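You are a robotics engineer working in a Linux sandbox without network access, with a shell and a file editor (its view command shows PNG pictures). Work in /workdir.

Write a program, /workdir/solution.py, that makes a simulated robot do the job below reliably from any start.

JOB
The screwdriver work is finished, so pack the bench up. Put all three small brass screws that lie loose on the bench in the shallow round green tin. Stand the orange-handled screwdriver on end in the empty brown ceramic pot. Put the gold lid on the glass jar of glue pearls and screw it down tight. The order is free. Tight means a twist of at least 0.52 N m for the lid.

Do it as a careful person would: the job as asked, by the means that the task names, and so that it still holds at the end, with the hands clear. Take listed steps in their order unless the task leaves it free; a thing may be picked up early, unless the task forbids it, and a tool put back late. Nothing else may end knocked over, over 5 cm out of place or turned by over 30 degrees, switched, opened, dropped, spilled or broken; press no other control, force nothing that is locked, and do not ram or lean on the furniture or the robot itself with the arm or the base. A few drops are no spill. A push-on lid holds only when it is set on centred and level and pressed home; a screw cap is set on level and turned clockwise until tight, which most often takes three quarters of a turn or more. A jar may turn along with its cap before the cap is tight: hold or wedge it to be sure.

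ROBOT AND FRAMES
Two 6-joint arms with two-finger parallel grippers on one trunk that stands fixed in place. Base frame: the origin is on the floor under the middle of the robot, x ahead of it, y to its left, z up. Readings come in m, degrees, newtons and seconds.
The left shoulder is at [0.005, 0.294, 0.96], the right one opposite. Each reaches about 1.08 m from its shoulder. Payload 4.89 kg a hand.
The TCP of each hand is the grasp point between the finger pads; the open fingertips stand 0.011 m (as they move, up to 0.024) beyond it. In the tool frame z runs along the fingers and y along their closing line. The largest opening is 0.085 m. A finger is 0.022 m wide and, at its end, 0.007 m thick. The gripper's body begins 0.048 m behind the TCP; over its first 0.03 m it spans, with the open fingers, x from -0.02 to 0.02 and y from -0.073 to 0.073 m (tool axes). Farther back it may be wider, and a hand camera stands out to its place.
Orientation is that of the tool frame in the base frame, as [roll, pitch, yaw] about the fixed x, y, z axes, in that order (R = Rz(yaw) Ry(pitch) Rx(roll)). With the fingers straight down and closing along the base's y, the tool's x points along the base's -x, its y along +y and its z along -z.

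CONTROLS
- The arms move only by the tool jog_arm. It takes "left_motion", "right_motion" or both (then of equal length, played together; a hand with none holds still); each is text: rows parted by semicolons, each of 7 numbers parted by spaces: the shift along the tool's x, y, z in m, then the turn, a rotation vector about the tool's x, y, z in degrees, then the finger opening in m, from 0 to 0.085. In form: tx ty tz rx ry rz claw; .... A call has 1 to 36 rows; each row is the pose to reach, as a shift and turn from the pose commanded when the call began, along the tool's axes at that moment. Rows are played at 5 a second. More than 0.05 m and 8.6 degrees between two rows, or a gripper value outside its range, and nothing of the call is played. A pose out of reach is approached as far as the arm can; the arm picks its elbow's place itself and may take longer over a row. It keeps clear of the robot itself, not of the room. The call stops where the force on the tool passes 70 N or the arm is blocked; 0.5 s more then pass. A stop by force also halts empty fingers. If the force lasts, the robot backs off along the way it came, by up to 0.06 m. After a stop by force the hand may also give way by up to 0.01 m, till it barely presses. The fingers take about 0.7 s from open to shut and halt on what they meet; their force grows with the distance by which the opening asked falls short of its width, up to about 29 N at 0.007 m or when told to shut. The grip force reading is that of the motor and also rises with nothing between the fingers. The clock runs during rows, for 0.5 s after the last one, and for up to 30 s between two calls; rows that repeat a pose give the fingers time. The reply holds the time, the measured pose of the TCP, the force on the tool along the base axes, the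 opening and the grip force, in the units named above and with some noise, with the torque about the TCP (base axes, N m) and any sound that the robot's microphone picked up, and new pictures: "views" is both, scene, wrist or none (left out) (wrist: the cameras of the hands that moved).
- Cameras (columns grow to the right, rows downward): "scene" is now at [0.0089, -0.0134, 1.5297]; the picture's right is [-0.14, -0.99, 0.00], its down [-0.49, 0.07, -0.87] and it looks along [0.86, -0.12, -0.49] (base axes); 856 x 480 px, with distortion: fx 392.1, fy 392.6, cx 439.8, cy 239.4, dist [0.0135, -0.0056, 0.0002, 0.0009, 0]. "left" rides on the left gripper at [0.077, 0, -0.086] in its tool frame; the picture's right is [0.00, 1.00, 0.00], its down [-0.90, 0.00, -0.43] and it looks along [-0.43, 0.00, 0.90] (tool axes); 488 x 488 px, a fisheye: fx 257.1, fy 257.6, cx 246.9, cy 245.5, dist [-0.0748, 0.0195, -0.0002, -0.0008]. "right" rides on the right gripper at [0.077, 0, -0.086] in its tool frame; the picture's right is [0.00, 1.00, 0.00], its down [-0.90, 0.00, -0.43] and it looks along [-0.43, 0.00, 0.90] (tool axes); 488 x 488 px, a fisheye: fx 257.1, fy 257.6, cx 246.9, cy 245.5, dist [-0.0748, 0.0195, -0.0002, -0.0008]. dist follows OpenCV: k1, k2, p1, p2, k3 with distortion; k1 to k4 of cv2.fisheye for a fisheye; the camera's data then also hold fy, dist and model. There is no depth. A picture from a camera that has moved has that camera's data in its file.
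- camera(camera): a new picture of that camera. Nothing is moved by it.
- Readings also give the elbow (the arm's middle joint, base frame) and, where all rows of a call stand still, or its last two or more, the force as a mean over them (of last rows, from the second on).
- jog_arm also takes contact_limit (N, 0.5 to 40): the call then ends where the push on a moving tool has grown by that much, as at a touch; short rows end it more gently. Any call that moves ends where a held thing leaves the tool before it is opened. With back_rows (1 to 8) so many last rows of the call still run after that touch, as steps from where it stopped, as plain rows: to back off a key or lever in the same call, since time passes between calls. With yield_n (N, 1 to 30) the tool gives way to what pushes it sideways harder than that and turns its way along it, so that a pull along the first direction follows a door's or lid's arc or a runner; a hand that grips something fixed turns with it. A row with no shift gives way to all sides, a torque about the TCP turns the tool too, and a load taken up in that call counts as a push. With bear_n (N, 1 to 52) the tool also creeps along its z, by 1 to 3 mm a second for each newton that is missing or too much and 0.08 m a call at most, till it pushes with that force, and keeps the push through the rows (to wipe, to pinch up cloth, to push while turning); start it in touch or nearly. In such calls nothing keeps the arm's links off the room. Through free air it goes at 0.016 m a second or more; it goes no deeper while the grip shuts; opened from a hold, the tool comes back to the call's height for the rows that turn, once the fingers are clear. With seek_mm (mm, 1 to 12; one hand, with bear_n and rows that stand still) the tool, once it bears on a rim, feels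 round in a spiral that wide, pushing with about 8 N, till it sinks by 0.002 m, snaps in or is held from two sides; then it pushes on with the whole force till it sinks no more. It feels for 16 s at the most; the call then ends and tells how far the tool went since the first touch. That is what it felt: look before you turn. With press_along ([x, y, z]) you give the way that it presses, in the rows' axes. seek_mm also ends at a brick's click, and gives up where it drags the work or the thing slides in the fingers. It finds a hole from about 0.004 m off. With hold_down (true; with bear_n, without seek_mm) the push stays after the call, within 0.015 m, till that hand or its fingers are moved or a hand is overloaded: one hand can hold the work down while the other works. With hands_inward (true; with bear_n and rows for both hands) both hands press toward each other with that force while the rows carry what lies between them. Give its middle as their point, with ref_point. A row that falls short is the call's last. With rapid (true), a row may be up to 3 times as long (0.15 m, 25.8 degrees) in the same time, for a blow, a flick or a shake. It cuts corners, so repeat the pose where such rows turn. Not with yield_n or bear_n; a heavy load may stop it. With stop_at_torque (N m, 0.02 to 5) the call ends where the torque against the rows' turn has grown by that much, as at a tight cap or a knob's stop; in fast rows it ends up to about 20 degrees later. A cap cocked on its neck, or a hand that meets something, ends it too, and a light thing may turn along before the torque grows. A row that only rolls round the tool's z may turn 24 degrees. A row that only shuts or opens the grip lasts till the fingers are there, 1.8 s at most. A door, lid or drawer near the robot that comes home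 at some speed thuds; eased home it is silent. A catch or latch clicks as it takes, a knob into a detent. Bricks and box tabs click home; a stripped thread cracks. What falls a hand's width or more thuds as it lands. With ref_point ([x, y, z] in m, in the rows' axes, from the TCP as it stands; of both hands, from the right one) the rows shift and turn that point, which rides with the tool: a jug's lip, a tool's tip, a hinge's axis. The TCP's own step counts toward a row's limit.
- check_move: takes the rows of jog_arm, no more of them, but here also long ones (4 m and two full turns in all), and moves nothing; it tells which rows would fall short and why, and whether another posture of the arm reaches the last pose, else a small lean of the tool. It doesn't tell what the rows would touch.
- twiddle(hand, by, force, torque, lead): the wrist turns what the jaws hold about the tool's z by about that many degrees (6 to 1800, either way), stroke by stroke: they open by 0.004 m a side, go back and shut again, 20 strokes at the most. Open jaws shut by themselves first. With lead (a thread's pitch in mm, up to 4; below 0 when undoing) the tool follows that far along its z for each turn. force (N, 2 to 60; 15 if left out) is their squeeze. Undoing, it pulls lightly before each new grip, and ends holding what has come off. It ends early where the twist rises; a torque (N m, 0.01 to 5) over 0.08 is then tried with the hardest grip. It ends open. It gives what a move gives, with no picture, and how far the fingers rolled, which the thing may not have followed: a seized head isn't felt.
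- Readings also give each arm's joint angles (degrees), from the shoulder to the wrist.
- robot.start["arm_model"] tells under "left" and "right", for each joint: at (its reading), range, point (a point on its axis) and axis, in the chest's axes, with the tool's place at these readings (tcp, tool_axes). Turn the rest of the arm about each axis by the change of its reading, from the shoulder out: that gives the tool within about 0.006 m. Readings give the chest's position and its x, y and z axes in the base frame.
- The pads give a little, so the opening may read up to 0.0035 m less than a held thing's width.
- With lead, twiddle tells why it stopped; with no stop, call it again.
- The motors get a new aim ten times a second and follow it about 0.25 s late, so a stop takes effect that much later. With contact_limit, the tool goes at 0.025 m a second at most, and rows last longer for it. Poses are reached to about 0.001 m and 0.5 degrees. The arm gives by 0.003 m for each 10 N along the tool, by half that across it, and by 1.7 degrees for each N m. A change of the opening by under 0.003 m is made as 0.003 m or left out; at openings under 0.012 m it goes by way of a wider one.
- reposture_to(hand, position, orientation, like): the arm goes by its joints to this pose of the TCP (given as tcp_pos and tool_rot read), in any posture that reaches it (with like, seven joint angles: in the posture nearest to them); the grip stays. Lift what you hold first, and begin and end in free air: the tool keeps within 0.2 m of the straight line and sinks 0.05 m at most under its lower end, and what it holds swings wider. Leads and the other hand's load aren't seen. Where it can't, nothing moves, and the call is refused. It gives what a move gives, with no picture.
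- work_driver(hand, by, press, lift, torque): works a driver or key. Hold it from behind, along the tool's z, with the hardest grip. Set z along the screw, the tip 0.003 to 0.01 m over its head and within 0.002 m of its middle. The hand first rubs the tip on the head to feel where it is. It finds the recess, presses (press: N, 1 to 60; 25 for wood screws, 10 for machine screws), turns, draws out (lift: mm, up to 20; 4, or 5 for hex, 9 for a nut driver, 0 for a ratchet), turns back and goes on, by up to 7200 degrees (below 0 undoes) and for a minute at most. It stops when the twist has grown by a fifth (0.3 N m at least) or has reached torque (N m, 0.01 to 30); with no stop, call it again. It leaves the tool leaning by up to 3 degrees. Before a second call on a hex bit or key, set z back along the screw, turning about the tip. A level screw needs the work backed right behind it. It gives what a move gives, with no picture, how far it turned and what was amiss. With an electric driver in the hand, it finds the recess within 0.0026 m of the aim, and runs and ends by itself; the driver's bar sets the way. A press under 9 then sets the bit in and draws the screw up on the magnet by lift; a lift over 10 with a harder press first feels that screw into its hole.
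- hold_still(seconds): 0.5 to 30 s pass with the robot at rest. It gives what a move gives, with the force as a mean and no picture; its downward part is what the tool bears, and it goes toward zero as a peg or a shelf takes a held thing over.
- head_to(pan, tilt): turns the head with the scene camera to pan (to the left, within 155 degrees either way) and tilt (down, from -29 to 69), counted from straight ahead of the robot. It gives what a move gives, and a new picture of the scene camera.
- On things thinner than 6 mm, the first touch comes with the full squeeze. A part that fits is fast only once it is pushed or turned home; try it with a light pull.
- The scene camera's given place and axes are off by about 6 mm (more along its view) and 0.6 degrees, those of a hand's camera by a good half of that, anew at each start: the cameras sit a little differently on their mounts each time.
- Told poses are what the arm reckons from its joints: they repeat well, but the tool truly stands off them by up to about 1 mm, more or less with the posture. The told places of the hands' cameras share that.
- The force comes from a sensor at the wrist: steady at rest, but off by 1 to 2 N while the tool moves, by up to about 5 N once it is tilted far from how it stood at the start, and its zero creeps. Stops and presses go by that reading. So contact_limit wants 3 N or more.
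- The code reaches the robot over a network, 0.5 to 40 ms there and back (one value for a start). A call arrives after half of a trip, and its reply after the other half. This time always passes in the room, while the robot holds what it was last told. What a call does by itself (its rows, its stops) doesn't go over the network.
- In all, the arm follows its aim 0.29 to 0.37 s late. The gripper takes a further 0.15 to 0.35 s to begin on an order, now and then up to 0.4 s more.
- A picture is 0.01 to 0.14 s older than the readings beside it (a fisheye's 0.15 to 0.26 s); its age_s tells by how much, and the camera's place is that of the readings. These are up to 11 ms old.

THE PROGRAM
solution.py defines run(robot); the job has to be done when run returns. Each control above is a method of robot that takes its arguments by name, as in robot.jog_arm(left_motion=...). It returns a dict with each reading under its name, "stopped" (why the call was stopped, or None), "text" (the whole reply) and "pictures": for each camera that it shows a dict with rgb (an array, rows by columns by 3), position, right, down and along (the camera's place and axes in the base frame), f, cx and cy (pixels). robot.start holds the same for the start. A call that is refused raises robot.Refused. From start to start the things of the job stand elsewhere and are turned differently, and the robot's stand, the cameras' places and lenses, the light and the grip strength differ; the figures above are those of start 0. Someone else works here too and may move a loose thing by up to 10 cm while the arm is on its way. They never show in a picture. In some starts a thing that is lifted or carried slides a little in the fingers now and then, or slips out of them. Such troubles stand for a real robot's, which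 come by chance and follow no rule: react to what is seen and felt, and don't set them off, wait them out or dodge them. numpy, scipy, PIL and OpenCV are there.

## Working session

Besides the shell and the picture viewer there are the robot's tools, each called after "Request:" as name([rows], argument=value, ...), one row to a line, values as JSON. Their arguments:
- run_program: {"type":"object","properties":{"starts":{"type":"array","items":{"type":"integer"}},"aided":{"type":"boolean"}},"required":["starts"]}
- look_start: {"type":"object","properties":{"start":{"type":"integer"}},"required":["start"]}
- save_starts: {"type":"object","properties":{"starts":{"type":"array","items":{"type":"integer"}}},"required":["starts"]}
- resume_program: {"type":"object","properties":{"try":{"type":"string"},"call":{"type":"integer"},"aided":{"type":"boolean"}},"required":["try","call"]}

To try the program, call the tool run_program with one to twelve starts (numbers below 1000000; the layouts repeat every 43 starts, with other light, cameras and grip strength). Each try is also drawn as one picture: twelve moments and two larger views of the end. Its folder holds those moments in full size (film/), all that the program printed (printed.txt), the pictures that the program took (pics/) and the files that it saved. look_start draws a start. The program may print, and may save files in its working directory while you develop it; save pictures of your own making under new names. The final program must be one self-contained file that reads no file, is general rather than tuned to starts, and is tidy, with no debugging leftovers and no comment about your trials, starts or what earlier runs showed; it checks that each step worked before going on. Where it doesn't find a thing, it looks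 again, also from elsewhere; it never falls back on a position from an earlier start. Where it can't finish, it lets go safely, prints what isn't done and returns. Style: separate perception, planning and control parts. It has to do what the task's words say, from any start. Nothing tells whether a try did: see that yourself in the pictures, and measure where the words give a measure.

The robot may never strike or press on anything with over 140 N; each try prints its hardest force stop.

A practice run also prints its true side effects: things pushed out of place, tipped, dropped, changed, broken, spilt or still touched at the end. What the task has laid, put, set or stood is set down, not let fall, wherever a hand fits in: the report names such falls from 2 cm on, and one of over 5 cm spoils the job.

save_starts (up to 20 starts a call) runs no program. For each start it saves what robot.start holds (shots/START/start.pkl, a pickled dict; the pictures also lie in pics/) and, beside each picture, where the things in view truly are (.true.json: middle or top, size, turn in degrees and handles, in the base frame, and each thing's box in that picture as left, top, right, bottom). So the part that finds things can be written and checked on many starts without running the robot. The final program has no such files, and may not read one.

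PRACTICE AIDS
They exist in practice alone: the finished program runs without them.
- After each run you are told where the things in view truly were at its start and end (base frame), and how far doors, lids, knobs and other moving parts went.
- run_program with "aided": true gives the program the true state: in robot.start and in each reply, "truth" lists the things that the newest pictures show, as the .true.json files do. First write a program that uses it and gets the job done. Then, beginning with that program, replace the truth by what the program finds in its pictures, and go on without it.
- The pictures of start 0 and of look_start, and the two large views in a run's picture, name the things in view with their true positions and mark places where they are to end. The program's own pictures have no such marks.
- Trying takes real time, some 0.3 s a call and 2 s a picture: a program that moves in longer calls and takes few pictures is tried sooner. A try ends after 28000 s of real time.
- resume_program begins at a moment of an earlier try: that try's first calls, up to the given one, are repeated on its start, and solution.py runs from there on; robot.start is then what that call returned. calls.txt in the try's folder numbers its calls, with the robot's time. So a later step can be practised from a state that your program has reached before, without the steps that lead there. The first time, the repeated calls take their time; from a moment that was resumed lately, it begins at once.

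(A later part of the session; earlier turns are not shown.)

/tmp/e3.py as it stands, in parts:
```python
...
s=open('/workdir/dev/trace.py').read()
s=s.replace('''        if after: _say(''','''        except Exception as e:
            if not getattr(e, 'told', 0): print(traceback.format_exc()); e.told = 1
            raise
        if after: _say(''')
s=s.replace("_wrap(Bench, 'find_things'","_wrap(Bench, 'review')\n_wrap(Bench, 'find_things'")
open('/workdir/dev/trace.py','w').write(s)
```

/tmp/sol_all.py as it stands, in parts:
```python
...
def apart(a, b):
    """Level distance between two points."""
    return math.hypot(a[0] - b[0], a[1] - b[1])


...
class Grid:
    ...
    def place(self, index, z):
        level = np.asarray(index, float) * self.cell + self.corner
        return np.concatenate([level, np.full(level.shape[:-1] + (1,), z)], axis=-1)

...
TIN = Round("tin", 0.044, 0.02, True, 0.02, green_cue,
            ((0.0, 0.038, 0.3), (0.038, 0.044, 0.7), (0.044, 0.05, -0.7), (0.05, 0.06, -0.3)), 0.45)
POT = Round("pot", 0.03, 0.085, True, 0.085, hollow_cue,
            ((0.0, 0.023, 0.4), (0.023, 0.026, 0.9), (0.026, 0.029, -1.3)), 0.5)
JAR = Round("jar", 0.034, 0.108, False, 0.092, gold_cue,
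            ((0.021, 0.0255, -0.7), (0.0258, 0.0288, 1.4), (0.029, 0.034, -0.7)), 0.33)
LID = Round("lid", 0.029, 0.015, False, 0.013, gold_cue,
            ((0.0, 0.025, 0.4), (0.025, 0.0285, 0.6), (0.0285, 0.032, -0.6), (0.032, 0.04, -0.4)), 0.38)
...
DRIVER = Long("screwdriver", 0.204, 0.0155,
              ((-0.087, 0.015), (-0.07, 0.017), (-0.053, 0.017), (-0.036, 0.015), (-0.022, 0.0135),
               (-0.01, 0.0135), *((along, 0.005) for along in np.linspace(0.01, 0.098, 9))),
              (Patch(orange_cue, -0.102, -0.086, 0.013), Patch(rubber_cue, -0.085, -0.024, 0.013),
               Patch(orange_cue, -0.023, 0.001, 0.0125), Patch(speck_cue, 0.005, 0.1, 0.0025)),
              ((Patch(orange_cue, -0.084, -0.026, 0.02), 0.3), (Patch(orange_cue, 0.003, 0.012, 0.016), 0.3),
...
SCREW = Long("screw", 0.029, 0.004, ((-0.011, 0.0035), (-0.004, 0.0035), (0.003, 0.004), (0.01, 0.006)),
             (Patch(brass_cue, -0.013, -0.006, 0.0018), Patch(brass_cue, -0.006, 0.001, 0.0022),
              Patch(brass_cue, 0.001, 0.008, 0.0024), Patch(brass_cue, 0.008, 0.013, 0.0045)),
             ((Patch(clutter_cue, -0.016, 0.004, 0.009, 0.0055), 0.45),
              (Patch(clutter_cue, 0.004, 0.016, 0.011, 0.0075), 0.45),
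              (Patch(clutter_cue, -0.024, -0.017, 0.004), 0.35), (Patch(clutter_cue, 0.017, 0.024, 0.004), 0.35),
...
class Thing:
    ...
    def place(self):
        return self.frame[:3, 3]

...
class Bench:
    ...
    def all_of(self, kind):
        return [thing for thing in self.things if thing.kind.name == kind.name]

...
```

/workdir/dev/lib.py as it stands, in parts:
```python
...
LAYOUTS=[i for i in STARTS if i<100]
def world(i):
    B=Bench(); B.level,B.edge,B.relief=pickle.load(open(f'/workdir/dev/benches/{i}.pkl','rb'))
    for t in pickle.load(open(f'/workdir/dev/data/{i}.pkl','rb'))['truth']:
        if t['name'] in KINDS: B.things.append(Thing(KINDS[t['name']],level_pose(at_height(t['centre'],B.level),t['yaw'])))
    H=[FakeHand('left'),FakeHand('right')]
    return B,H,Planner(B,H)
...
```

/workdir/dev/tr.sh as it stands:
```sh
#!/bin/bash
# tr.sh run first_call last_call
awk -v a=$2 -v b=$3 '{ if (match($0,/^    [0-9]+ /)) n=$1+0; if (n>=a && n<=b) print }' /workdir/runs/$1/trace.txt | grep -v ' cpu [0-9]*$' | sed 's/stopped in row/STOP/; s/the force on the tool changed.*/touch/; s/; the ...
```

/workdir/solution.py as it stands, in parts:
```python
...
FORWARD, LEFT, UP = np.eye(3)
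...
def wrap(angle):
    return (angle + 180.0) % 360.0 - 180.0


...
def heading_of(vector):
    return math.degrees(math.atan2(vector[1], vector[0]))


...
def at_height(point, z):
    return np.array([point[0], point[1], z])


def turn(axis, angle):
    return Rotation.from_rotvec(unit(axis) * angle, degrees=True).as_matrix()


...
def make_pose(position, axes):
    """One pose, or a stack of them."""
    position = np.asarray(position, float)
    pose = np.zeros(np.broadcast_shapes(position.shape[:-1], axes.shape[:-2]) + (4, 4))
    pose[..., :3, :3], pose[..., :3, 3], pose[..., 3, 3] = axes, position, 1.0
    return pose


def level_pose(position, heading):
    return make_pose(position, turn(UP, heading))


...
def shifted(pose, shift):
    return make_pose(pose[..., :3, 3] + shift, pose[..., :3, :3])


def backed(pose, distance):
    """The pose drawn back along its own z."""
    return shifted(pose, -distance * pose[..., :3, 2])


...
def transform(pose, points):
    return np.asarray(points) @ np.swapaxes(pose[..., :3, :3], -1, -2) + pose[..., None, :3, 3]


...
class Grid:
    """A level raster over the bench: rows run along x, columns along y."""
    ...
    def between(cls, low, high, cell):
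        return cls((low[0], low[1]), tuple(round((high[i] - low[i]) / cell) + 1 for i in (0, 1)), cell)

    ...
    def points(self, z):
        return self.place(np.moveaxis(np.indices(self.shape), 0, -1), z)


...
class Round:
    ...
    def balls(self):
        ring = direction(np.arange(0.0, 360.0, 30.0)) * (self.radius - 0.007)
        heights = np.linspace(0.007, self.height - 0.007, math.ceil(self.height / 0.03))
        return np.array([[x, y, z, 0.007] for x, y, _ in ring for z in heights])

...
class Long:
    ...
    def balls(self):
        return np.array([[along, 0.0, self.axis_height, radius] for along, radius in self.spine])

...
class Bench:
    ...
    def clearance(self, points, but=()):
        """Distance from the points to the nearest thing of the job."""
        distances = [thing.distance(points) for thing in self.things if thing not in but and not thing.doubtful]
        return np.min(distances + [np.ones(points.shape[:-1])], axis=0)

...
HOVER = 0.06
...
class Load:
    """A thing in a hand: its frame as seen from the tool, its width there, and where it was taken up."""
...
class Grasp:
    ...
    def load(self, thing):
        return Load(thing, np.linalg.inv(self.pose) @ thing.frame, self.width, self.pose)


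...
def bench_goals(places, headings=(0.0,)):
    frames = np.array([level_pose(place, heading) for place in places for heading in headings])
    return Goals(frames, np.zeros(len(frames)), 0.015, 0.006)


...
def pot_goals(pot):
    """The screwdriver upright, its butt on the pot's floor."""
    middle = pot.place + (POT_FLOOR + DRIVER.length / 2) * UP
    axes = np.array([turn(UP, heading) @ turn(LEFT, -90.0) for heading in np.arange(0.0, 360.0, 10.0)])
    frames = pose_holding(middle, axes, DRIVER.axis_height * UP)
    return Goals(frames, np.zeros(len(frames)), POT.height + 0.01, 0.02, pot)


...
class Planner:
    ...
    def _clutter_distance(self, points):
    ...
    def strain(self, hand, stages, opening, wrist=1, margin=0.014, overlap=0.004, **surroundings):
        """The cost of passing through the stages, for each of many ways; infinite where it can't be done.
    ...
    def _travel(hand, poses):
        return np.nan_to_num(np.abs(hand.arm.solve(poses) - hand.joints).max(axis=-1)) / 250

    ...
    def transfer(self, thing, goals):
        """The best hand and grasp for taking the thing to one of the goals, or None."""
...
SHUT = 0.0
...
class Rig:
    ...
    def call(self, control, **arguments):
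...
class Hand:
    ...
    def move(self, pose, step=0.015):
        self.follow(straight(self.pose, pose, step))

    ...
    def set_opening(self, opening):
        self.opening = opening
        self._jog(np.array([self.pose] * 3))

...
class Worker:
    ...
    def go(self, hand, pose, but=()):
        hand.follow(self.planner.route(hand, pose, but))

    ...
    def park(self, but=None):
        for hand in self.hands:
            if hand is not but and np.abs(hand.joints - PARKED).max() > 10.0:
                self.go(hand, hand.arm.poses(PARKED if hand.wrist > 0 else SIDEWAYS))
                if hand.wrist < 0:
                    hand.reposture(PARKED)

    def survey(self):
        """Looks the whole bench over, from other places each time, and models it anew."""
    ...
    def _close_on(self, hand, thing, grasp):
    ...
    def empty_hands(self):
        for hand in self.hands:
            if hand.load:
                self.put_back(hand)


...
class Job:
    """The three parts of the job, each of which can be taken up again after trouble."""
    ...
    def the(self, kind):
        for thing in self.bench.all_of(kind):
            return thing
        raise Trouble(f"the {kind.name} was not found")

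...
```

```bash
cd /workdir && cat > /tmp/l1.py <<'E'
exec(open('/workdir/dev/lib.py').read())
for i in LAYOUTS:
    B,H,P=world(i)
    pot=B.all_of(POT)[0]; t=B.all_of(DRIVER)[0]; jar=B.all_of(JAR)[0]; tin=B.all_of(TIN)[0]; lid=B.all_of(LID)[0]
    e=B.edge
    print(i,'edge %.3f'%e,'driver (%.2f %.2f h%4d)'%(t.place[0]-e,t.place[1],t.heading),'pot (%.2f %.2f)'%(pot.place[0]-e,pot.place[1]),'d %.2f'%apart(t.place,pot.place),'jar (%.2f %.2f)'%(jar.place[0]-e,jar.place[1]),'lid (%.2f %.2f)'%(lid.place[0]-e,lid.place[1]),'tin (%.2f %.2f)'%(tin.place[0]-e,tin.place[1]),'screws',' '.join('(%.2f %.2f)'%(s.place[0]-e,s.place[1]) for s in B.all_of(SCREW)))
E
OMP_NUM_THREADS=1 python3 /tmp/l1.py
```

```text
0 edge 0.580 driver (0.03 0.05 h-102) pot (0.18 0.09) d 0.15 jar (0.20 0.19) lid (0.14 0.30) tin (0.12 -0.42) screws (0.25 -0.24) (0.08 -0.14) (0.13 0.00)
1 edge 0.630 driver (0.08 0.07 h -71) pot (0.19 -0.14) d 0.24 jar (0.20 0.15) lid (0.14 0.25) tin (0.06 -0.31) screws (0.20 -0.27) (0.17 -0.40) (0.21 0.04)
2 edge 0.680 driver (0.07 -0.02 h 121) pot (0.18 -0.24) d 0.25 jar (0.18 0.10) lid (0.14 0.20) tin (0.06 -0.44) screws (0.08 -0.14) (0.21 -0.14) (0.29 -0.28)
3 edge 0.682 driver (0.05 0.18 h-101) pot (0.19 0.01) d 0.22 jar (0.24 0.31) lid (0.14 0.25) tin (0.21 -0.30) screws (0.06 0.03) (0.10 -0.30) (0.09 -0.38)
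4 edge 0.680 driver (0.08 0.01 h -89) pot (0.18 -0.02) d 0.10 jar (0.16 0.08) lid (0.14 0.20) tin (0.17 -0.37) screws (0.02 -0.09) (0.22 -0.09) (0.08 -0.37)
5 edge 0.632 driver (0.04 0.06 h  68) pot (0.19 -0.09) d 0.22 jar (0.17 0.03) lid (0.14 0.20) tin (0.14 -0.48) screws (0.03 -0.27) (0.12 -0.27) (0.31 -0.26)
7 edge 0.682 driver (0.08 0.01 h -89) pot (0.10 -0.24) d 0.25 jar (0.16 0.06) lid (0.14 0.20) tin (0.22 -0.50) screws (0.13 -0.11) (0.10 -0.36) (0.12 -0.47)
8 edge 0.630 driver (0.03 0.14 h -79) pot (0.05 -0.20) d 0.33 jar (0.17 0.12) lid (0.14 0.25) tin (0.11 -0.46) screws (0.02 -0.11) (0.17 0.02) (0.20 -0.08)
10 edge 0.630 driver (0.03 -0.05 h  81) pot (0.19 -0.16) d 0.20 jar (0.13 0.33) lid (0.14 0.25) tin (0.13 -0.44) screws (0.05 -0.26) (0.09 -0.22) (0.21 -0.08)
11 edge 0.632 driver (0.04 0.02 h 108) pot (0.15 0.08) d 0.13 jar (0.15 0.17) lid (0.14 0.25) tin (0.16 -0.36) screws (0.12 -0.11) (0.11 -0.04) (0.21 -0.09)
12 edge 0.580 driver (0.03 0.09 h  78) pot (0.15 0.06) d 0.13 jar (0.13 0.15) lid (0.14 0.25) tin (0.16 -0.40) screws (0.21 -0.04) (0.22 0.01) (0.17 -0.05)
14 edge 0.678 driver (0.11 -0.09 h  -8) pot (0.09 -0.25) d 0.17 jar (0.06 0.07) lid (0.14 0.20) tin (0.08 -0.39) screws (0.10 -0.02) (0.11 -0.15) (0.20 -0.22)
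15 edge 0.576 driver (0.09 0.04 h  97) pot (0.18 -0.04) d 0.12 jar (0.20 0.12) lid (0.14 0.25) tin (0.19 -0.42) screws (0.07 -0.37) (0.03 0.08) (0.28 -0.24)
16 edge 0.630 driver (0.08 0.11 h -89) pot (0.16 0.10) d 0.08 jar (0.16 0.19) lid (0.14 0.30) tin (0.20 -0.29) screws (0.03 -0.34) (0.02 0.15) (0.21 0.01)
17 edge 0.682 driver (0.05 0.00 h -66) pot (0.18 0.01) d 0.13 jar (0.04 0.34) lid (0.14 0.25) tin (0.18 -0.40) screws (0.21 0.08) (0.06 -0.23) (0.07 -0.34)
18 edge 0.682 driver (0.02 0.04 h -94) pot (0.21 -0.24) d 0.34 jar (0.18 0.02) lid (0.14 0.20) tin (0.19 -0.53) screws (0.24 -0.36) (0.17 -0.45) (0.05 -0.23)
20 edge 0.582 driver (0.08 0.15 h-104) pot (0.14 -0.00) d 0.16 jar (0.19 0.18) lid (0.14 0.30) tin (0.17 -0.12) screws (0.01 0.01) (0.06 -0.05) (0.10 -0.27)
21 edge 0.624 driver (0.11 0.01 h  87) pot (0.20 -0.12) d 0.16 jar (0.19 0.10) lid (0.15 0.25) tin (0.18 -0.37) screws (0.03 -0.15) (0.16 -0.20) (0.28 -0.22)
22 edge 0.630 driver (0.05 -0.10 h-122) pot (0.20 0.11) d 0.26 jar (0.21 0.35) lid (0.14 0.25) tin (0.15 -0.40) screws (0.03 0.04) (0.20 0.04) (0.16 -0.28)
23 edge 0.582 driver (0.03 0.00 h  89) pot (0.20 0.06) d 0.17 jar (0.05 0.26) lid (0.14 0.25) tin (0.22 -0.42) screws (0.17 -0.34) (0.19 -0.15) (0.08 -0.22)
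25 edge 0.630 driver (0.05 0.04 h -68) pot (0.19 0.12) d 0.17 jar (0.22 0.34) lid (0.14 0.25) tin (0.17 -0.20) screws (0.02 -0.15) (0.02 -0.32) (0.14 0.04)
27 edge 0.682 driver (0.04 0.13 h -70) pot (0.13 -0.11) d 0.26 jar (0.15 0.10) lid (0.14 0.25) tin (0.04 -0.33) screws (0.21 -0.01) (0.08 -0.23) (0.22 -0.10)
28 edge 0.632 driver (0.02 0.19 h -85) pot (0.02 -0.14) d 0.33 jar (0.06 -0.01) lid (0.14 0.25) tin (0.07 -0.32) screws (0.20 0.07) (0.40 -0.04) (0.17 -0.14)
29 edge 0.576 driver (0.08 0.06 h -89) pot (0.16 0.02) d 0.08 jar (0.03 0.23) lid (0.14 0.25) tin (0.19 -0.39) screws (0.05 -0.30) (0.03 -0.22) (0.07 -0.13)
```

```bash
cd /workdir && cp -r src /tmp/src_026 && cat > dev/drop.py <<'E'

# ---- experiment: where do things end when they are let go from a height?
def _sync(job):
    job.worker.park()
    job.worker.hands[0].rig.call('camera', camera='scene')
def _true(kind, near):
    c = _TRUTH.get(kind.name)
    return min(c, key=lambda t: apart(t['centre'], near)) if c else None
def _trial(job, thing, tilt, gap, moving):
    W, B, P = job.worker, job.bench, job.planner
    goals = pot_goals(job.the(POT)) if thing.kind is DRIVER else bench_goals([thing.place])
    hand, grasp = P.transfer(thing, goals)
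    hand.opening = float(grasp.opening)
    W.go(hand, backed(grasp.pose, HOVER)); W._close_on(hand, thing, grasp)
    hand.load = Load(thing, np.linalg.inv(hand.pose) @ thing.frame, hand.width, hand.pose)
    hand.move(backed(hand.pose, 0.028), 0.008)
    places = Grid.between((B.edge + 0.13, -0.3), (B.edge + 0.17, 0.2), 0.02).points(B.level).reshape(-1, 3)
    free = np.minimum(B.clearance(places + 0.01 * UP, (thing, *B.all_of(SCREW))), P._clutter_distance(places + 0.01 * UP))
    places, free = places[np.argsort(-free)[:25]], np.sort(free)[::-1][:25]
    poses, costs = [], []
    for place, f in zip(places, free):
        for h in np.arange(0, 360, 15.):
            frame = make_pose(place, turn(UP, h) @ turn(LEFT, -tilt))
            b = thing.kind.balls(); low = (transform(frame, b[:, :3])[:, 2] - b[:, 3]).min()
            poses.append(shifted(frame, (B.level + gap - low) * UP) @ np.linalg.inv(hand.load.local))
            costs.append(-20 * min(f, 0.11) + (abs(math.cos(math.radians(h))) if tilt < 80 and thing.kind is DRIVER else 0))
    poses = np.array(poses); v = 0.04 * moving * LEFT
    costs = np.array(costs) + P.strain(hand, [shifted(poses, -v), poses, shifted(poses, v)], 0.045, load=hand.load) + P._travel(hand, poses)
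    pose = poses[np.argmin(costs)]
    W.go(hand, shifted(pose, -v))
    k = thing.kind; mid = transform(pose @ hand.load.local, [[0, 0, k.axis_height if isinstance(k, Long) else k.height / 2]])[0]
    hd = heading_of((pose @ hand.load.local)[:3, 0]) if tilt < 80 else 0
    opening = hand.load.release_opening + 0.004; hand.load = None
    local = np.linalg.inv(hand.pose) @ np.array([shifted(pose, s * v) for s in (-.5, 0, .5, 1, 1, 1, 1, 1)])
    rows = np.column_stack([local[:, :3, 3], Rotation.from_matrix(local[:, :3, :3]).as_rotvec(degrees=True), np.full(len(local), opening)])
    hand.opening = opening
    hand.rig.call('jog_arm', **{hand.side + '_motion': ';'.join(' '.join('%.5f' % x for x in r) for r in rows)})
    hand.move(backed(hand.pose, HOVER), 0.008)
    others = [t for t in B.things if t.kind is SCREW and t is not thing]
    B.things.remove(thing)
    try: _sync(job)
    finally: B.things.append(thing)
    c = [t for t in _TRUTH.get(k.name, []) if all(apart(t['centre'], o.place) > 0.006 for o in others)]
    t = min(c, key=lambda t: apart(t['centre'], mid)) if c else None
    if t is None or t['centre'][2] < 0.9:
        print('D', k.name[-5:], tilt, gap, moving, 'LOST'); return False
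    d = np.array(t['centre']) - mid
    print('D', k.name[-5:], tilt, gap, moving, 'dx %d dy %d z %d tilt %d' % (d[0] * 1e3, d[1] * 1e3, (t['centre'][2] - B.level) * 1e3, t['tilt']), 'dh %d' % wrap(t['yaw'] - hd) if k is DRIVER else '')
    thing.frame = level_pose(at_height(t['centre'], B.level), t['yaw'])
    for other in B.things:
        if isinstance(other.kind, Round) and other is not thing:
            o = _true(other.kind, other.place)
            if o and (apart(o['centre'], other.place) > 0.008 or o['tilt'] > 5):
                print('  moved', other.kind.name, round(apart(o['centre'], other.place), 3), o['tilt']); other.frame = level_pose(at_height(o['centre'], B.level), 0.0)
    return k is SCREW and t['centre'][2] - B.level < 0.009 or k is not SCREW and t['tilt'] < 8 and t['centre'][2] - B.level < 0.02
def run(robot):
    job = Job(robot); _JOB.append(job)
    job.worker.survey()
    plan = [(DRIVER, [(0, .02, 1), (0, .05, 1), (45, .02, 1), (90, .02, 0), (90, .02, 1), (0, .1, 0), (0, .1, 1), (45, .1, 1), (90, .1, 0)]),
            (LID, [(0, .03, 1), (0, .06, 1), (0, .125, 0), (0, .125, 1)]), (SCREW, [(0, .03, 1), (0, .03, 1), (0, .125, 1), (0, .125, 1)])]
    for kind, trials in plan:
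        thing = job.bench.all_of(kind)[0]
        for tr in trials:
            try:
                if not _trial(job, thing, *tr): break
            except Exception as e:
                print('X', kind.name, tr, repr(e)[:80])
                try:
                    job.worker.empty_hands()
                    for h in job.worker.hands:
                        if h.opening == SHUT: h.set_opening(0.05); h.move(backed(h.pose, HOVER))
                    _sync(job); t = _true(kind, thing.place)
                    thing.frame = level_pose(at_height(t['centre'], job.bench.level), t['yaw'])
                except Exception as e:
                    print('XX', repr(e)[:80]); break
E
./build.sh dev && cat dev/drop.py >> solution.py && python3 -c "import ast;ast.parse(open('solution.py').read())" && cat build.sh
```

```text
1985 solution.py
#!/bin/bash
cd /workdir; cat src/*.py > solution.py
if [ "$1" = dev ]; then cat dev/trace.py >> solution.py; fi
python3 -m pyflakes solution.py 2>/dev/null; python3 -c "import ast;ast.parse(open('/workdir/solution.py').read())"; wc -l solution.py
```

Request:
run_program(starts=[0,1,11,12,23,25,29,21], aided=true)

```text
start 0: the program ran to its end; ended at 298 s after 96 calls; force stops 0; side effects: none; picture: runs/027_start0/film.png
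truly, at the start (base frame, m): spare capstan middle [0.835, -0.237, 0.94], turned 62.0 degrees; green tin middle [0.701, -0.42, 0.945], turned 171.0 degrees; spare capstan middle [0.661, -0.144, 0.94], turned 124.0 degrees; spare capstan middle [0.71, 0.0, 0.94], turned 156.0 degrees; cross screwdriver middle [0.612, 0.047, 0.95], turned -102.0 degrees; brush jar middle [0.76, 0.089, 0.977], turned 14.0 degrees; jar of glue pearls middle [0.784, 0.188, 0.989], turned -172.0 degrees; green tape strip middle [0.628, -0.897, 0.99], turned -90.0 degrees
truly, at the end (base frame, m): spare capstan middle [0.835, -0.237, 0.94], turned 62.0 degrees; green tin middle [0.701, -0.42, 0.945], turned 171.0 degrees; spare capstan middle [0.751, -0.286, 0.94], turned 74.0 degrees; spare capstan middle [0.663, -0.011, 0.94], turned 114.0 degrees; cross screwdriver middle [0.727, -0.074, 0.95], turned 95.0 degrees; brush jar middle [0.76, 0.089, 0.977], turned 14.0 degrees; jar of glue pearls middle [0.784, 0.188, 0.989], turned -172.0 degrees; green tape strip middle [0.628, -0.897, 0.99], turned -90.0 degrees
truly, parts that move: glue pot switch turns from -14 (shut) to 14 (open) degrees: -14 at the start, -14 to -14 on the way, -14 at the end; kitchen scale tare button slides from 0 (shut) to 2 (open) mm: -0 at the start, -0 to -0 on the way, -0 at the end; jacket thermometer needle turns from 0 (shut) to 270 (open) degrees: 0 at the start, 0 to 0 on the way, 0 at the end
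D river 0 0.02 1 dx 2 dy -16 z 14 tilt 0 dh -2
D river 0 0.05 1 dx 20 dy -13 z 14 tilt 65 dh 5
D lid 0 0.03 1 LOST
D screw 0 0.03 1 dx -7 dy 16 z 1 tilt 162 
D screw 0 0.03 1 dx 1 dy -33 z 1 tilt 162 
D screw 0 0.125 1 dx 0 dy -23 z 4 tilt 9 
D screw 0 0.125 1 dx 4 dy -6 z 4 tilt 45

start 1: the program ran to its end; ended at 266 s after 83 calls; force stops 0; side effects: none; picture: runs/027_start1/film.png
truly, at the start (base frame, m): spare capstan middle [0.835, -0.272, 0.94], turned -132.0 degrees; green tin middle [0.685, -0.308, 0.945], turned 87.0 degrees; spare capstan middle [0.8, -0.399, 0.94], turned -2.0 degrees; spare capstan middle [0.838, 0.038, 0.94], turned -18.0 degrees; cross screwdriver middle [0.713, 0.07, 0.95], turned -71.0 degrees; brush jar middle [0.823, -0.142, 0.977], turned -25.0 degrees; jar of glue pearls middle [0.828, 0.153, 0.989], turned 88.0 degrees
truly, at the end (base frame, m): spare capstan middle [0.871, -0.166, 0.94], turned -139.0 degrees; green tin middle [0.685, -0.308, 0.945], turned 87.0 degrees; spare capstan middle [0.8, -0.399, 0.94], turned -2.0 degrees; spare capstan middle [0.838, 0.038, 0.94], turned -18.0 degrees; cross screwdriver middle [0.732, 0.024, 0.95], turned -100.0 degrees; brush jar middle [0.823, -0.142, 0.977], turned -25.0 degrees; jar of glue pearls middle [0.828, 0.153, 0.989], turned 88.0 degrees
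truly, parts that move: kitchen scale tare button slides from 0 (shut) to 2 (open) mm: -0 at the start, -0 to -0 on the way, -0 at the end; glue pot switch turns from -14 (shut) to 14 (open) degrees: -14 at the start, -14 to -14 on the way, -14 at the end; jacket thermometer needle turns from 0 (shut) to 270 (open) degrees: 0 at the start, 0 to 0 on the way, 0 at the end
D river 0 0.02 1 dx -20 dy -16 z 15 tilt 65 dh -10
D lid 0 0.03 1 LOST
D screw 0 0.03 1 dx -34 dy -34 z 2 tilt 132 
D screw 0 0.03 1 dx 21 dy 21 z 5 tilt 27 
D screw 0 0.125 1 dx 78 dy 73 z 5 tilt 27 
X screw (0, 0.125, 1) Trouble('the fingers met something on their way to the screw')

start 11: the program ran to its end; ended at 344 s after 68 calls; force stops 0; side effects: brush jar was pushed out of place; picture: runs/027_start11/film.png
truly, at the start (base frame, m): green tin middle [0.792, -0.357, 0.945], turned 99.0 degrees; cross screwdriver middle [0.669, 0.018, 0.95], turned 108.0 degrees; brush jar middle [0.784, 0.079, 0.977], turned 12.0 degrees; jar of glue pearls middle [0.779, 0.173, 0.989], turned -3.0 degrees
truly, at the end (base frame, m): spare capstan middle [0.678, -0.085, 0.937], turned 140.0 degrees; green tin middle [0.792, -0.357, 0.945], turned 99.0 degrees; spare capstan middle [0.751, 0.0, 0.938], turned -118.0 degrees; spare capstan middle [0.843, -0.094, 0.94], turned 13.0 degrees; cross screwdriver middle [0.766, -0.197, 0.95], turned 90.0 degrees; brush jar middle [0.717, 0.027, 0.977], turned -13.0 degrees; jar of glue pearls middle [0.779, 0.173, 0.989], turned -3.0 degrees
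truly, parts that move: glue pot switch turns from -14 (shut) to 14 (open) degrees: -14 at the start, -14 to -14 on the way, -14 at the end; kitchen scale tare button slides from 0 (shut) to 2 (open) mm: -0 at the start, -0 to -0 on the way, -0 at the end
X screwdriver (0, 0.02, 1) Trouble('the fingers shut to 0.0064 m, which is not the screwdriver')
D river 0 0.05 1 dx 14 dy -17 z 14 tilt 22 dh 0
D lid 0 0.03 1 LOST
X screw (0, 0.03, 1) TypeError('cannot unpack non-iterable NoneType object')
D screw 0 0.03 1 dx 18 dy 55 z 1 tilt 162 
X screw (0, 0.125, 1) Trouble('the fingers met something on their way to the screw')
X screw (0, 0.125, 1) Trouble('the fingers met something on their way to the screw')

start 12: the program ran to its end; ended at 294 s after 83 calls; force stops 0; side effects: none; picture: runs/027_start12/film.png
truly, at the start (base frame, m): green tin middle [0.742, -0.395, 0.945], turned -61.0 degrees; cross screwdriver middle [0.608, 0.093, 0.95], turned 78.0 degrees; brush jar middle [0.731, 0.057, 0.977], turned -12.0 degrees; jar of glue pearls middle [0.714, 0.149, 0.989], turned -83.0 degrees
truly, at the end (base frame, m): spare capstan middle [0.794, -0.035, 0.94], turned -63.0 degrees; green tin middle [0.742, -0.395, 0.945], turned -61.0 degrees; spare capstan middle [0.601, -0.241, 0.94], turned -162.0 degrees; spare capstan middle [0.801, 0.015, 0.94], turned -148.0 degrees; cross screwdriver middle [0.692, -0.128, 0.948], turned 94.0 degrees; brush jar middle [0.731, 0.057, 0.977], turned -12.0 degrees; jar of glue pearls middle [0.714, 0.149, 0.989], turned -83.0 degrees; polishing rag middle [0.712, 0.745, 0.938], its own corners [[0.601, 0.832, 0.938], [0.628, 0.635, 0.941], [0.823, 0.661, 0.939], [0.8, 0.854, 0.938]],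 100% lying open
truly, parts that move: glue pot switch turns from -14 (shut) to 14 (open) degrees: -14 at the start, -14 to -14 on the way, -14 at the end; kitchen scale tare button slides from 0 (shut) to 2 (open) mm: -0 at the start, -0 to -0 on the way, -0 at the end
D river 0 0.02 1 dx -5 dy -6 z 15 tilt 43 dh 0
D lid 0 0.03 1 LOST
X screw (0, 0.03, 1) Trouble('the fingers met something on their way to the screw')
D screw 0 0.03 1 dx 38 dy 15 z 4 tilt 9 
D screw 0 0.125 1 dx -3 dy 55 z 1 tilt 149 
D screw 0 0.125 1 dx -105 dy 59 z 4 tilt 45

start 23: the program ran to its end; ended at 301 s after 96 calls; force stops 0; side effects: none; picture: runs/027_start23/film.png
truly, at the start (base frame, m): spare capstan middle [0.755, -0.345, 0.94], turned -147.0 degrees; green tin middle [0.802, -0.416, 0.945], turned 93.0 degrees; spare capstan middle [0.664, -0.218, 0.94], turned 157.0 degrees; cross screwdriver middle [0.617, 0.002, 0.95], turned 90.0 degrees; brush jar middle [0.78, 0.057, 0.977], turned 66.0 degrees; jar of glue pearls middle [0.63, 0.261, 0.989], turned 122.0 degrees; lid middle [0.72, 0.25, 0.942], turned -90.0 degrees
truly, at the end (base frame, m): spare capstan middle [0.755, -0.345, 0.94], turned -147.0 degrees; green tin middle [0.802, -0.416, 0.945], turned 93.0 degrees; spare capstan middle [0.664, -0.218, 0.94], turned 157.0 degrees; spare capstan middle [0.809, -0.339, 0.938], turned 161.0 degrees; cross screwdriver middle [0.723, -0.086, 0.95], turned 94.0 degrees; brush jar middle [0.78, 0.057, 0.977], turned 66.0 degrees; jar of glue pearls middle [0.63, 0.261, 0.989], turned 122.0 degrees
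truly, parts that move: glue pot switch turns from -14 (shut) to 14 (open) degrees: -14 at the start, -14 to -14 on the way, -14 at the end; kitchen scale tare button slides from 0 (shut) to 2 (open) mm: -0 at the start, -0 to -0 on the way, -0 at the end
X screwdriver (0, 0.02, 1) Trouble('the screwdriver slipped out of the fingers')
D river 0 0.05 1 dx 16 dy -6 z 14 tilt 22 dh 4
D lid 0 0.03 1 LOST
D screw 0 0.03 1 dx 16 dy -37 z 3 tilt 80 
D screw 0 0.03 1 dx -6 dy -19 z 4 tilt 9 
D screw 0 0.125 1 dx -1 dy -17 z 2 tilt 115 
D screw 0 0.125 1 dx 102 dy -39 z 2 tilt 98

start 25: the program ran to its end; ended at 273 s after 88 calls; force stops 0; side effects: none; picture: runs/027_start25/film.png
truly, at the start (base frame, m): spare capstan middle [0.651, -0.148, 0.94], turned 78.0 degrees; green tin middle [0.802, -0.201, 0.945], turned 142.0 degrees; spare capstan middle [0.773, 0.036, 0.94], turned -170.0 degrees; spare capstan middle [0.649, -0.317, 0.94], turned -138.0 degrees; cross screwdriver middle [0.675, 0.041, 0.95], turned -68.0 degrees; brush jar middle [0.818, 0.124, 0.977], turned 161.0 degrees; jar of glue pearls middle [0.846, 0.337, 0.989], turned 73.0 degrees
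truly, at the end (base frame, m): spare capstan middle [0.651, -0.148, 0.94], turned 78.0 degrees; green tin middle [0.802, -0.201, 0.945], turned 142.0 degrees; spare capstan middle [0.749, -0.326, 0.94], turned 110.0 degrees; spare capstan middle [0.649, -0.317, 0.94], turned -138.0 degrees; cross screwdriver middle [0.746, -0.024, 0.951], turned 92.0 degrees; brush jar middle [0.818, 0.124, 0.977], turned 161.0 degrees; jar of glue pearls middle [0.846, 0.337, 0.989], turned 73.0 degrees
truly, parts that move: kitchen scale tare button slides from 0 (shut) to 2 (open) mm: -0 at the start, -0 to -0 on the way, -0 at the end; glue pot switch turns from -14 (shut) to 14 (open) degrees: -14 at the start, -14 to -14 on the way, -14 at the end; jacket thermometer needle turns from 0 (shut) to 270 (open) degrees: 0 at the start, 0 to 0 on the way, 0 at the end
D river 0 0.02 1 dx -6 dy -24 z 16 tilt 43 dh 2
D lid 0 0.03 1 LOST
D screw 0 0.03 1 dx -25 dy 19 z 2 tilt 162 
D screw 0 0.03 1 dx 9 dy -32 z 2 tilt 162 
D screw 0 0.125 1 dx -44 dy 90 z 2 tilt 162 
D screw 0 0.125 1 dx -3 dy -26 z 5 tilt 27

start 29: the program ran to its end; ended at 288 s after 98 calls; force stops 0; side effects: none; picture: runs/027_start29/film.png
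truly, at the start (base frame, m): spare capstan middle [0.628, -0.302, 0.94], turned 15.0 degrees; green tin middle [0.765, -0.389, 0.945], turned -5.0 degrees; spare capstan middle [0.609, -0.221, 0.94], turned 44.0 degrees; spare capstan middle [0.647, -0.134, 0.94], turned -170.0 degrees; cross screwdriver middle [0.66, 0.06, 0.95], turned -90.0 degrees; brush jar middle [0.735, 0.022, 0.977], turned 32.0 degrees; jar of glue pearls middle [0.609, 0.229, 0.989], turned -83.0 degrees
truly, at the end (base frame, m): spare capstan middle [0.668, -0.238, 0.937], turned -29.0 degrees; green tin middle [0.765, -0.389, 0.945], turned -5.0 degrees; spare capstan middle [0.609, -0.221, 0.94], turned 44.0 degrees; spare capstan middle [0.647, -0.134, 0.94], turned -170.0 degrees; cross screwdriver middle [0.71, -0.188, 0.95], turned -110.0 degrees; brush jar middle [0.735, 0.022, 0.977], turned 32.0 degrees; jar of glue pearls middle [0.609, 0.229, 0.989], turned -83.0 degrees
truly, parts that move: kitchen scale tare button slides from 0 (shut) to 2 (open) mm: -0 at the start, -0 to -0 on the way, -0 at the end; glue pot switch turns from -14 (shut) to 14 (open) degrees: -14 at the start, -14 to -14 on the way, -14 at the end
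X screwdriver (0, 0.02, 1) Trouble('the left arm was stopped: stopped in row 1 (left hand): the held thing 
D river 0 0.05 1 dx 3 dy -28 z 13 tilt 22 dh -5
D lid 0 0.03 1 LOST
D screw 0 0.03 1 dx 29 dy 31 z 0 tilt 162 
D screw 0 0.03 1 dx 2 dy -16 z 0 tilt 132 
D screw 0 0.125 1 dx 13 dy -13 z 0 tilt 149 
D screw 0 0.125 1 dx -78 dy 41 z 0 tilt 149

start 21: the program ran to its end; ended at 297 s after 87 calls; force stops 0; side effects: spare key tipped; spare key was pushed out of place; pin tin was pushed out of place; pin tin was dropped, not set down; picture: runs/027_start21/film.png
truly, at the start (base frame, m): green tin middle [0.808, -0.366, 0.945], turned 152.0 degrees; spare capstan middle [0.657, -0.155, 0.94], turned -176.0 degrees; spare capstan middle [0.786, -0.196, 0.94], turned 80.0 degrees; cross screwdriver middle [0.73, 0.01, 0.95], turned 87.0 degrees; brush jar middle [0.828, -0.115, 0.977], turned -140.0 degrees; jar of glue pearls middle [0.812, 0.104, 0.989], turned -22.0 degrees; lid middle [0.77, 0.25, 0.942], turned -90.0 degrees
truly, at the end (base frame, m): spare capstan middle [0.841, -0.315, 0.939], turned 132.0 degrees; green tin middle [0.77, -0.293, 0.945], turned 163.0 degrees; spare capstan middle [0.657, -0.155, 0.94], turned -176.0 degrees; spare capstan middle [0.786, -0.196, 0.94], turned 80.0 degrees; cross screwdriver middle [0.747, -0.07, 0.951], turned 91.0 degrees; brush jar middle [0.828, -0.115, 0.977], turned -140.0 degrees; jar of glue pearls middle [0.812, 0.104, 0.989], turned -22.0 degrees
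truly, parts that move: kitchen scale tare button slides from 0 (shut) to 2 (open) mm: -0 at the start, -0 to -0 on the way, -0 at the end; glue pot switch turns from -14 (shut) to 14 (open) degrees: -14 at the start, -14 to -14 on the way, -14 at the end; jacket thermometer needle turns from 0 (shut) to 270 (open) degrees: 0 at the start, 0 to 0 on the way, 0 at the end
D river 0 0.02 1 dx -5 dy -30 z 15 tilt 43 dh 1
D lid 0 0.03 1 LOST
X screw (0, 0.03, 1) Trouble('the right arm was stopped: stopped in row 2 (right hand): the held thin
D screw 0 0.03 1 dx -1 dy -35 z 4 tilt 45 
D screw 0 0.125 1 dx 46 dy -79 z 3 tilt 62 
X screw (0, 0.125, 1) Trouble('the right arm fell short by 0.031 m, 1 degrees')
```

```bash
cd /workdir && dev/tr.sh 027_start21 66 90 190; echo; dev/tr.sh 027_start11 20 70 150
```

```text
    66 242s r jog 3  (0.7906 -0.2657 0.0236 h91 l0 r0) w0.0160 [-0.2, -0.2, 0.6] g0 Tz 0.01 
    67 244s r jog 3  (0.7905 -0.2657 0.0236 h91 l0 r0) w0.0104 [-0.1, 0.0, 2.2] g25 Tz 0.0 
    68 246s r jog 5  (0.7904 -0.2655 0.0511 h91 l0 r0) w0.0104 [0.1, -0.2, -0.2] g25 Tz -0.01 
    69 248s r jog 8  (0.7896 -0.2714 0.1501 h105 l0 r0) w0.0104 [0.0, 0.2, -0.2] g25 Tz 0.0 
    70 250s r jog 8  (0.7893 -0.1905 0.1510 h105 l0 r0) w0.0260 [0.1, -0.1, -0.3] g0 Tz 0.01 heard: thud
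    71 253s r jog 9  (0.7894 -0.1905 0.2108 h105 l0 r0) w0.0260 [-0.1, 0.1, -0.5] g0 Tz 0.0 
    72 258s r jog 20  (0.4186 -0.6177 0.3221 h0 l0 r0) w0.0260 [0.0, 0.0, -0.2] g0 Tz -0.01 
    73 camera scene pic 13
  -> right (0.8310 -0.3133 0.0269 h-17 l-16 r5) o0.044 cost 5.4
    74 269s r jog 20  (0.8443 -0.3227 0.0816 h-17 l-16 r5) w0.0440 [0.2, -0.5, -0.3] g0 Tz -0.02 
    75 274s r jog 22 c (0.8311 -0.3142 0.0298 h-17 l-16 r5) w0.0440 [0.7, 0.0, 0.7] g0 Tz 0.02 STOP 20 (right hand): touch
    76 275s r jog 2  (0.8319 -0.3142 0.0295 h-17 l-16 r5) w0.0440 [0.0, -0.1, 3.8] g0 Tz -0.01 
    77 277s r jog 3  (0.8320 -0.3141 0.0304 h-17 l-16 r5) w0.0311 [0.4, -0.6, 5.6] g1 Tz -0.02 
    78 279s r jog 3  (0.8320 -0.3144 0.0306 h-17 l-16 r5) w0.0252 [-0.5, -0.7, 5.9] g1 Tz -0.03 
    79 280s r jog 3  (0.8322 -0.3141 0.0306 h-17 l-16 r5) w0.0193 [1.6, -0.6, 5.4] g0 Tz -0.01 
    80 282s r jog 3  (0.8317 -0.3141 0.0306 h-17 l-16 r5) w0.0137 [-1.1, -1.7, 7.0] g1 Tz -0.06 
    81 283s r jog 3  (0.8320 -0.3153 0.0335 h-17 l-16 r5) w0.0053 [0.3, -2.0, 11.3] g23 Tz 0.0 
    82 285s r jog 5  (0.8383 -0.3184 0.0552 h-17 l-16 r5) w0.0048 [0.5, -0.2, -1.0] g22 Tz -0.01 
    83 288s r jog 10  (0.7852 -0.2774 0.1602 h-13 l-16 r5) w0.0048 [0.7, -0.3, -0.6] g23 Tz 0.0 
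    84 290s r jog 8  (0.7839 -0.1972 0.1601 h-13 l-15 r4) w0.0199 [0.4, -0.7, -0.5] g0 Tz -0.01 
    85 292s r jog 9  (0.7899 -0.2008 0.1888 h-13 l-15 r4) w0.0199 [0.3, 0.0, -0.4] g0 Tz -0.02 right hand out of reach, approached as far as the arm can: row 5 (row 5: joint 3 at its end (1 
    86 297s r jog 20  (0.4154 -0.6150 0.3177 h0 l0 r0) w0.0199 [-0.3, 0.0, -0.3] g0 Tz 0.0 
    87 camera scene pic 14

    20 camera right pic 8
    21 56s r jog 23  (0.4169 -0.6158 0.3190 h0 l0 r0) w0.0851 [0.2, -0.9, 0.7] g0 Tz -0.01 
  -> level 0.9354 edge 0.622
     tin (0.7916 -0.3556 h0) fit 0.85 err (-0 1) z0.010 yaw-99 tilt0
     pot (0.7830 0.0784 h0) fit 0.95 err (-1 -1) z0.042 yaw-12 tilt0
     jar (0.7779 0.1726 h0) fit 0.55 err (-1 -0) z0.054 yaw+3 tilt0
     lid (0.7688 0.2494 h0) fit 0.68 err (-1 -1) z0.007 yaw+90 tilt0
     screwdriver (0.6675 0.0210 h106) fit 0.65 err (-2 3) z0.015 yaw-2 tilt0
     screw (0.7515 -0.1065 h-114) fit 0.88 err (-2 -0) z0.005 yaw-1 tilt0
     screw (0.7435 -0.0385 h128) fit 0.87 err (-1 1) z0.005 yaw+1 tilt0
     screw (0.8435 -0.0935 h13) fit 0.85 err (0 1) z0.005 yaw+0 tilt0
     screw (0.9145 -0.5930 h-81) fit 0.42 err (72 -499) z0.005 yaw-95 tilt0
     screw (0.6280 0.5440 h98) fit 0.35 err (-116 583) z0.005 yaw-28 tilt0
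  -> right (0.6679 0.0198 0.0283 h106 l-25 r0) o0.055 cost 0.4
    22 92s r jog 26  (0.6620 0.0429 0.0805 h106 l-25 r0) w0.0552 [2.3, 0.7, 0.2] g0 Tz -0.12 
    23 97s r jog 22 c (0.6672 0.0199 0.0283 h106 l-25 r0) w0.0552 [2.0, 0.0, 1.2] g0 Tz -0.11 
    24 99s r jog 3  (0.6682 0.0196 0.0288 h107 l-25 r0) w0.0064 [2.0, 0.3, 1.4] g33 Tz -0.02 
    25 101s r jog 3  (0.6678 0.0197 0.0288 h107 l-25 r0) w0.0504 [1.9, -0.4, 0.7] g0 Tz -0.11 
    26 103s r jog 6  (0.6608 0.0440 0.0829 h107 l-25 r0) w0.0504 [1.5, 0.5, 0.3] g0 Tz -0.12 
    27 109s r jog 26  (0.4153 -0.6164 0.3173 h0 l0 r0) w0.0504 [0.3, -0.5, -0.4] g0 Tz 0.0 
    28 camera scene pic 9
  -> right (0.7014 -0.0722 0.0283 h111 l-25 r0) o0.055 cost 0.3
    29 115s r jog 24  (0.6923 -0.0479 0.0827 h111 l-25 r0) w0.0557 [0.7, -0.3, 1.2] g0 Tz -0.03 
    30 120s r jog 22 c (0.7019 -0.0725 0.0288 h111 l-25 r0) w0.0557 [1.6, 0.3, 0.4] g0 Tz -0.08 
    31 122s r jog 3  (0.7019 -0.0725 0.0288 h111 l-25 r0) w0.0273 [2.0, 0.3, 0.4] g34 Tz -0.09 
    32 123s r jog 5  (0.6972 -0.0617 0.0538 h111 l-25 r0) w0.0273 [1.9, -0.1, 0.1] g34 Tz -0.12 
    33 128s r jog 17  (0.7527 -0.2213 0.0807 h90 l-25 r0) w0.0273 [1.7, 0.5, -0.2] g34 Tz -0.09 
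    34 130s r jog 8  (0.7519 -0.1418 0.0802 h90 l-25 r0) w0.0444 [1.1, -0.6, 0.6] g0 Tz -0.07 
    35 132s r jog 9  (0.7520 -0.1162 0.1345 h90 l-25 r0) w0.0444 [1.2, -0.4, 0.8] g0 Tz -0.09 
    36 138s r jog 22  (0.4170 -0.6149 0.3223 h0 l0 r0) w0.0444 [0.6, -0.4, 0.5] g0 Tz 0.0 
    37 camera scene pic 10
  -> left (0.7688 0.2494 0.0219 h-120 l6 r0) o0.080 cost 1.4
    38 143s l jog 23  (0.7737 0.2561 0.0811 h-120 l6 r0) w0.0803 [-0.5, 0.7, 0.1] g0 Tz 0.03 
    39 148s l jog 22 c (0.7683 0.2504 0.0230 h-120 l6 r0) w0.0803 [0.3, 0.6, -0.2] g0 Tz 0.02 
    40 149s l jog 2  (0.7690 0.2485 0.0215 h-120 l6 r0) w0.0803 [0.0, 0.6, 0.3] g0 Tz 0.02 
    41 151s l jog 3  (0.7692 0.2487 0.0217 h-120 l6 r0) w0.0572 [-0.9, 0.3, 0.5] g34 Tz 0.02 
    42 153s l jog 5  (0.7705 0.2513 0.0490 h-120 l6 r0) w0.0572 [0.6, 0.7, -0.7] g33 Tz -0.01 
    43 163s l jog 31  (0.7912 -0.0802 0.0532 h-75 l6 r0) w0.0572 [-1.0, 0.5, 0.1] g33 Tz 0.01 
    44 165s l jog 8  (0.7924 0.0000 0.0523 h-75 l6 r0) w0.0772 [-0.4, -0.8, -0.3] g0 Tz 0.02 
    45 167s l jog 9  (0.7912 0.0059 0.1117 h-75 l6 r0) w0.0772 [0.0, 0.2, -0.2] g0 Tz -0.01 
    46 173s l jog 25  (0.4155 0.6147 0.3220 h0 l0 r0) w0.0772 [-0.3, 0.1, 0.1] g0 Tz 0.0 
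    47 camera scene pic 11
  -> None
    48 camera scene pic 12
  -> right (0.7386 -0.0318 0.0239 h127 l0 r0) o0.028 cost 6.0
    49 223s r jog 25  (0.7396 -0.0336 0.0829 h127 l0 r0) w0.0284 [0.3, -0.4, 0.0] g0 Tz 0.01 
    50 228s r jog 23 c (0.7383 -0.0311 0.0241 h127 l0 r0) w0.0284 [0.3, -0.2, 1.2] g0 Tz 0.02 STOP 22 (right hand): touch
    51 229s r jog 2  (0.7383 -0.0311 0.0241 h127 l0 r0) w0.0284 [0.5, -0.1, 0.6] g0 Tz 0.01 
    52 231s r jog 3  (0.7383 -0.0311 0.0245 h127 l0 r0) w0.0220 [0.0, 0.3, 0.9] g0 Tz 0.02 
    53 233s r jog 3  (0.7379 -0.0314 0.0246 h127 l0 r0) w0.0165 [-1.5, -1.6, 2.3] g1 Tz 0.01 
    54 234s r jog 3  (0.7385 -0.0312 0.0244 h127 l0 r0) w0.0103 [0.3, -0.7, 2.7] g34 Tz 0.02 
    55 236s r jog 5  (0.7386 -0.0310 0.0521 h127 l0 r0) w0.0103 [0.2, -0.4, -0.3] g34 Tz 0.0 
    56 241s r jog 17  (0.7567 -0.0522 0.0561 h60 l0 r0) w0.0103 [0.5, -0.5, -0.4] g34 Tz 0.01 
    57 243s r jog 8  (0.7576 0.0280 0.0563 h60 l0 r0) w0.0255 [0.4, -0.7, -1.4] g0 Tz 0.01 
    58 245s r jog 9  (0.7579 0.0283 0.1161 h60 l0 r0) w0.0255 [0.3, -0.8, -0.7] g0 Tz 0.01 
    59 251s r jog 26  (0.4145 -0.6147 0.3205 h0 l0 r0) w0.0255 [0.7, -0.3, 0.2] g0 Tz 0.01 
    60 camera scene pic 13
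  -> left (0.7715 0.0372 0.0261 h-24 l8 r-5) o0.040 cost 34.8
    61 287s l jog 25  (0.7650 0.0451 0.0851 h-24 l8 r-5) w0.0400 [-0.9, -0.2, 0.0] g0 Tz 0.02 
    62 290s l jog 23 c (0.7690 0.0416 0.0574 h-24 l8 r-5) w0.0400 [-0.2, -0.5, 0.3] g0 Tz 0.0 STOP 9 (left hand): touch
    63 298s l jog 29  (0.4152 0.6154 0.3194 h0 l0 r0) w0.0400 [0.1, -0.7, 0.5] g0 Tz 0.0 
    64 camera scene pic 14
  -> right (0.7715 0.0362 0.0261 h156 l-8 r5) o0.040 cost 33.0
    65 334s r jog 27  (0.7659 0.0441 0.0851 h156 l-8 r5) w0.0396 [0.4, 0.1, 0.0] g0 Tz 0.03 
    66 337s r jog 23 c (0.7686 0.0406 0.0619 h156 l-8 r5) w0.0396 [1.4, -0.7, -0.3] g0 Tz 0.0 STOP 8 (right hand): touch
    67 344s r jog 32  (0.4190 -0.6163 0.3214 h0 l0 r0) w0.0396 [0.2, -0.4, -0.7] g0 Tz 0.02 
    68 camera scene pic 15
```

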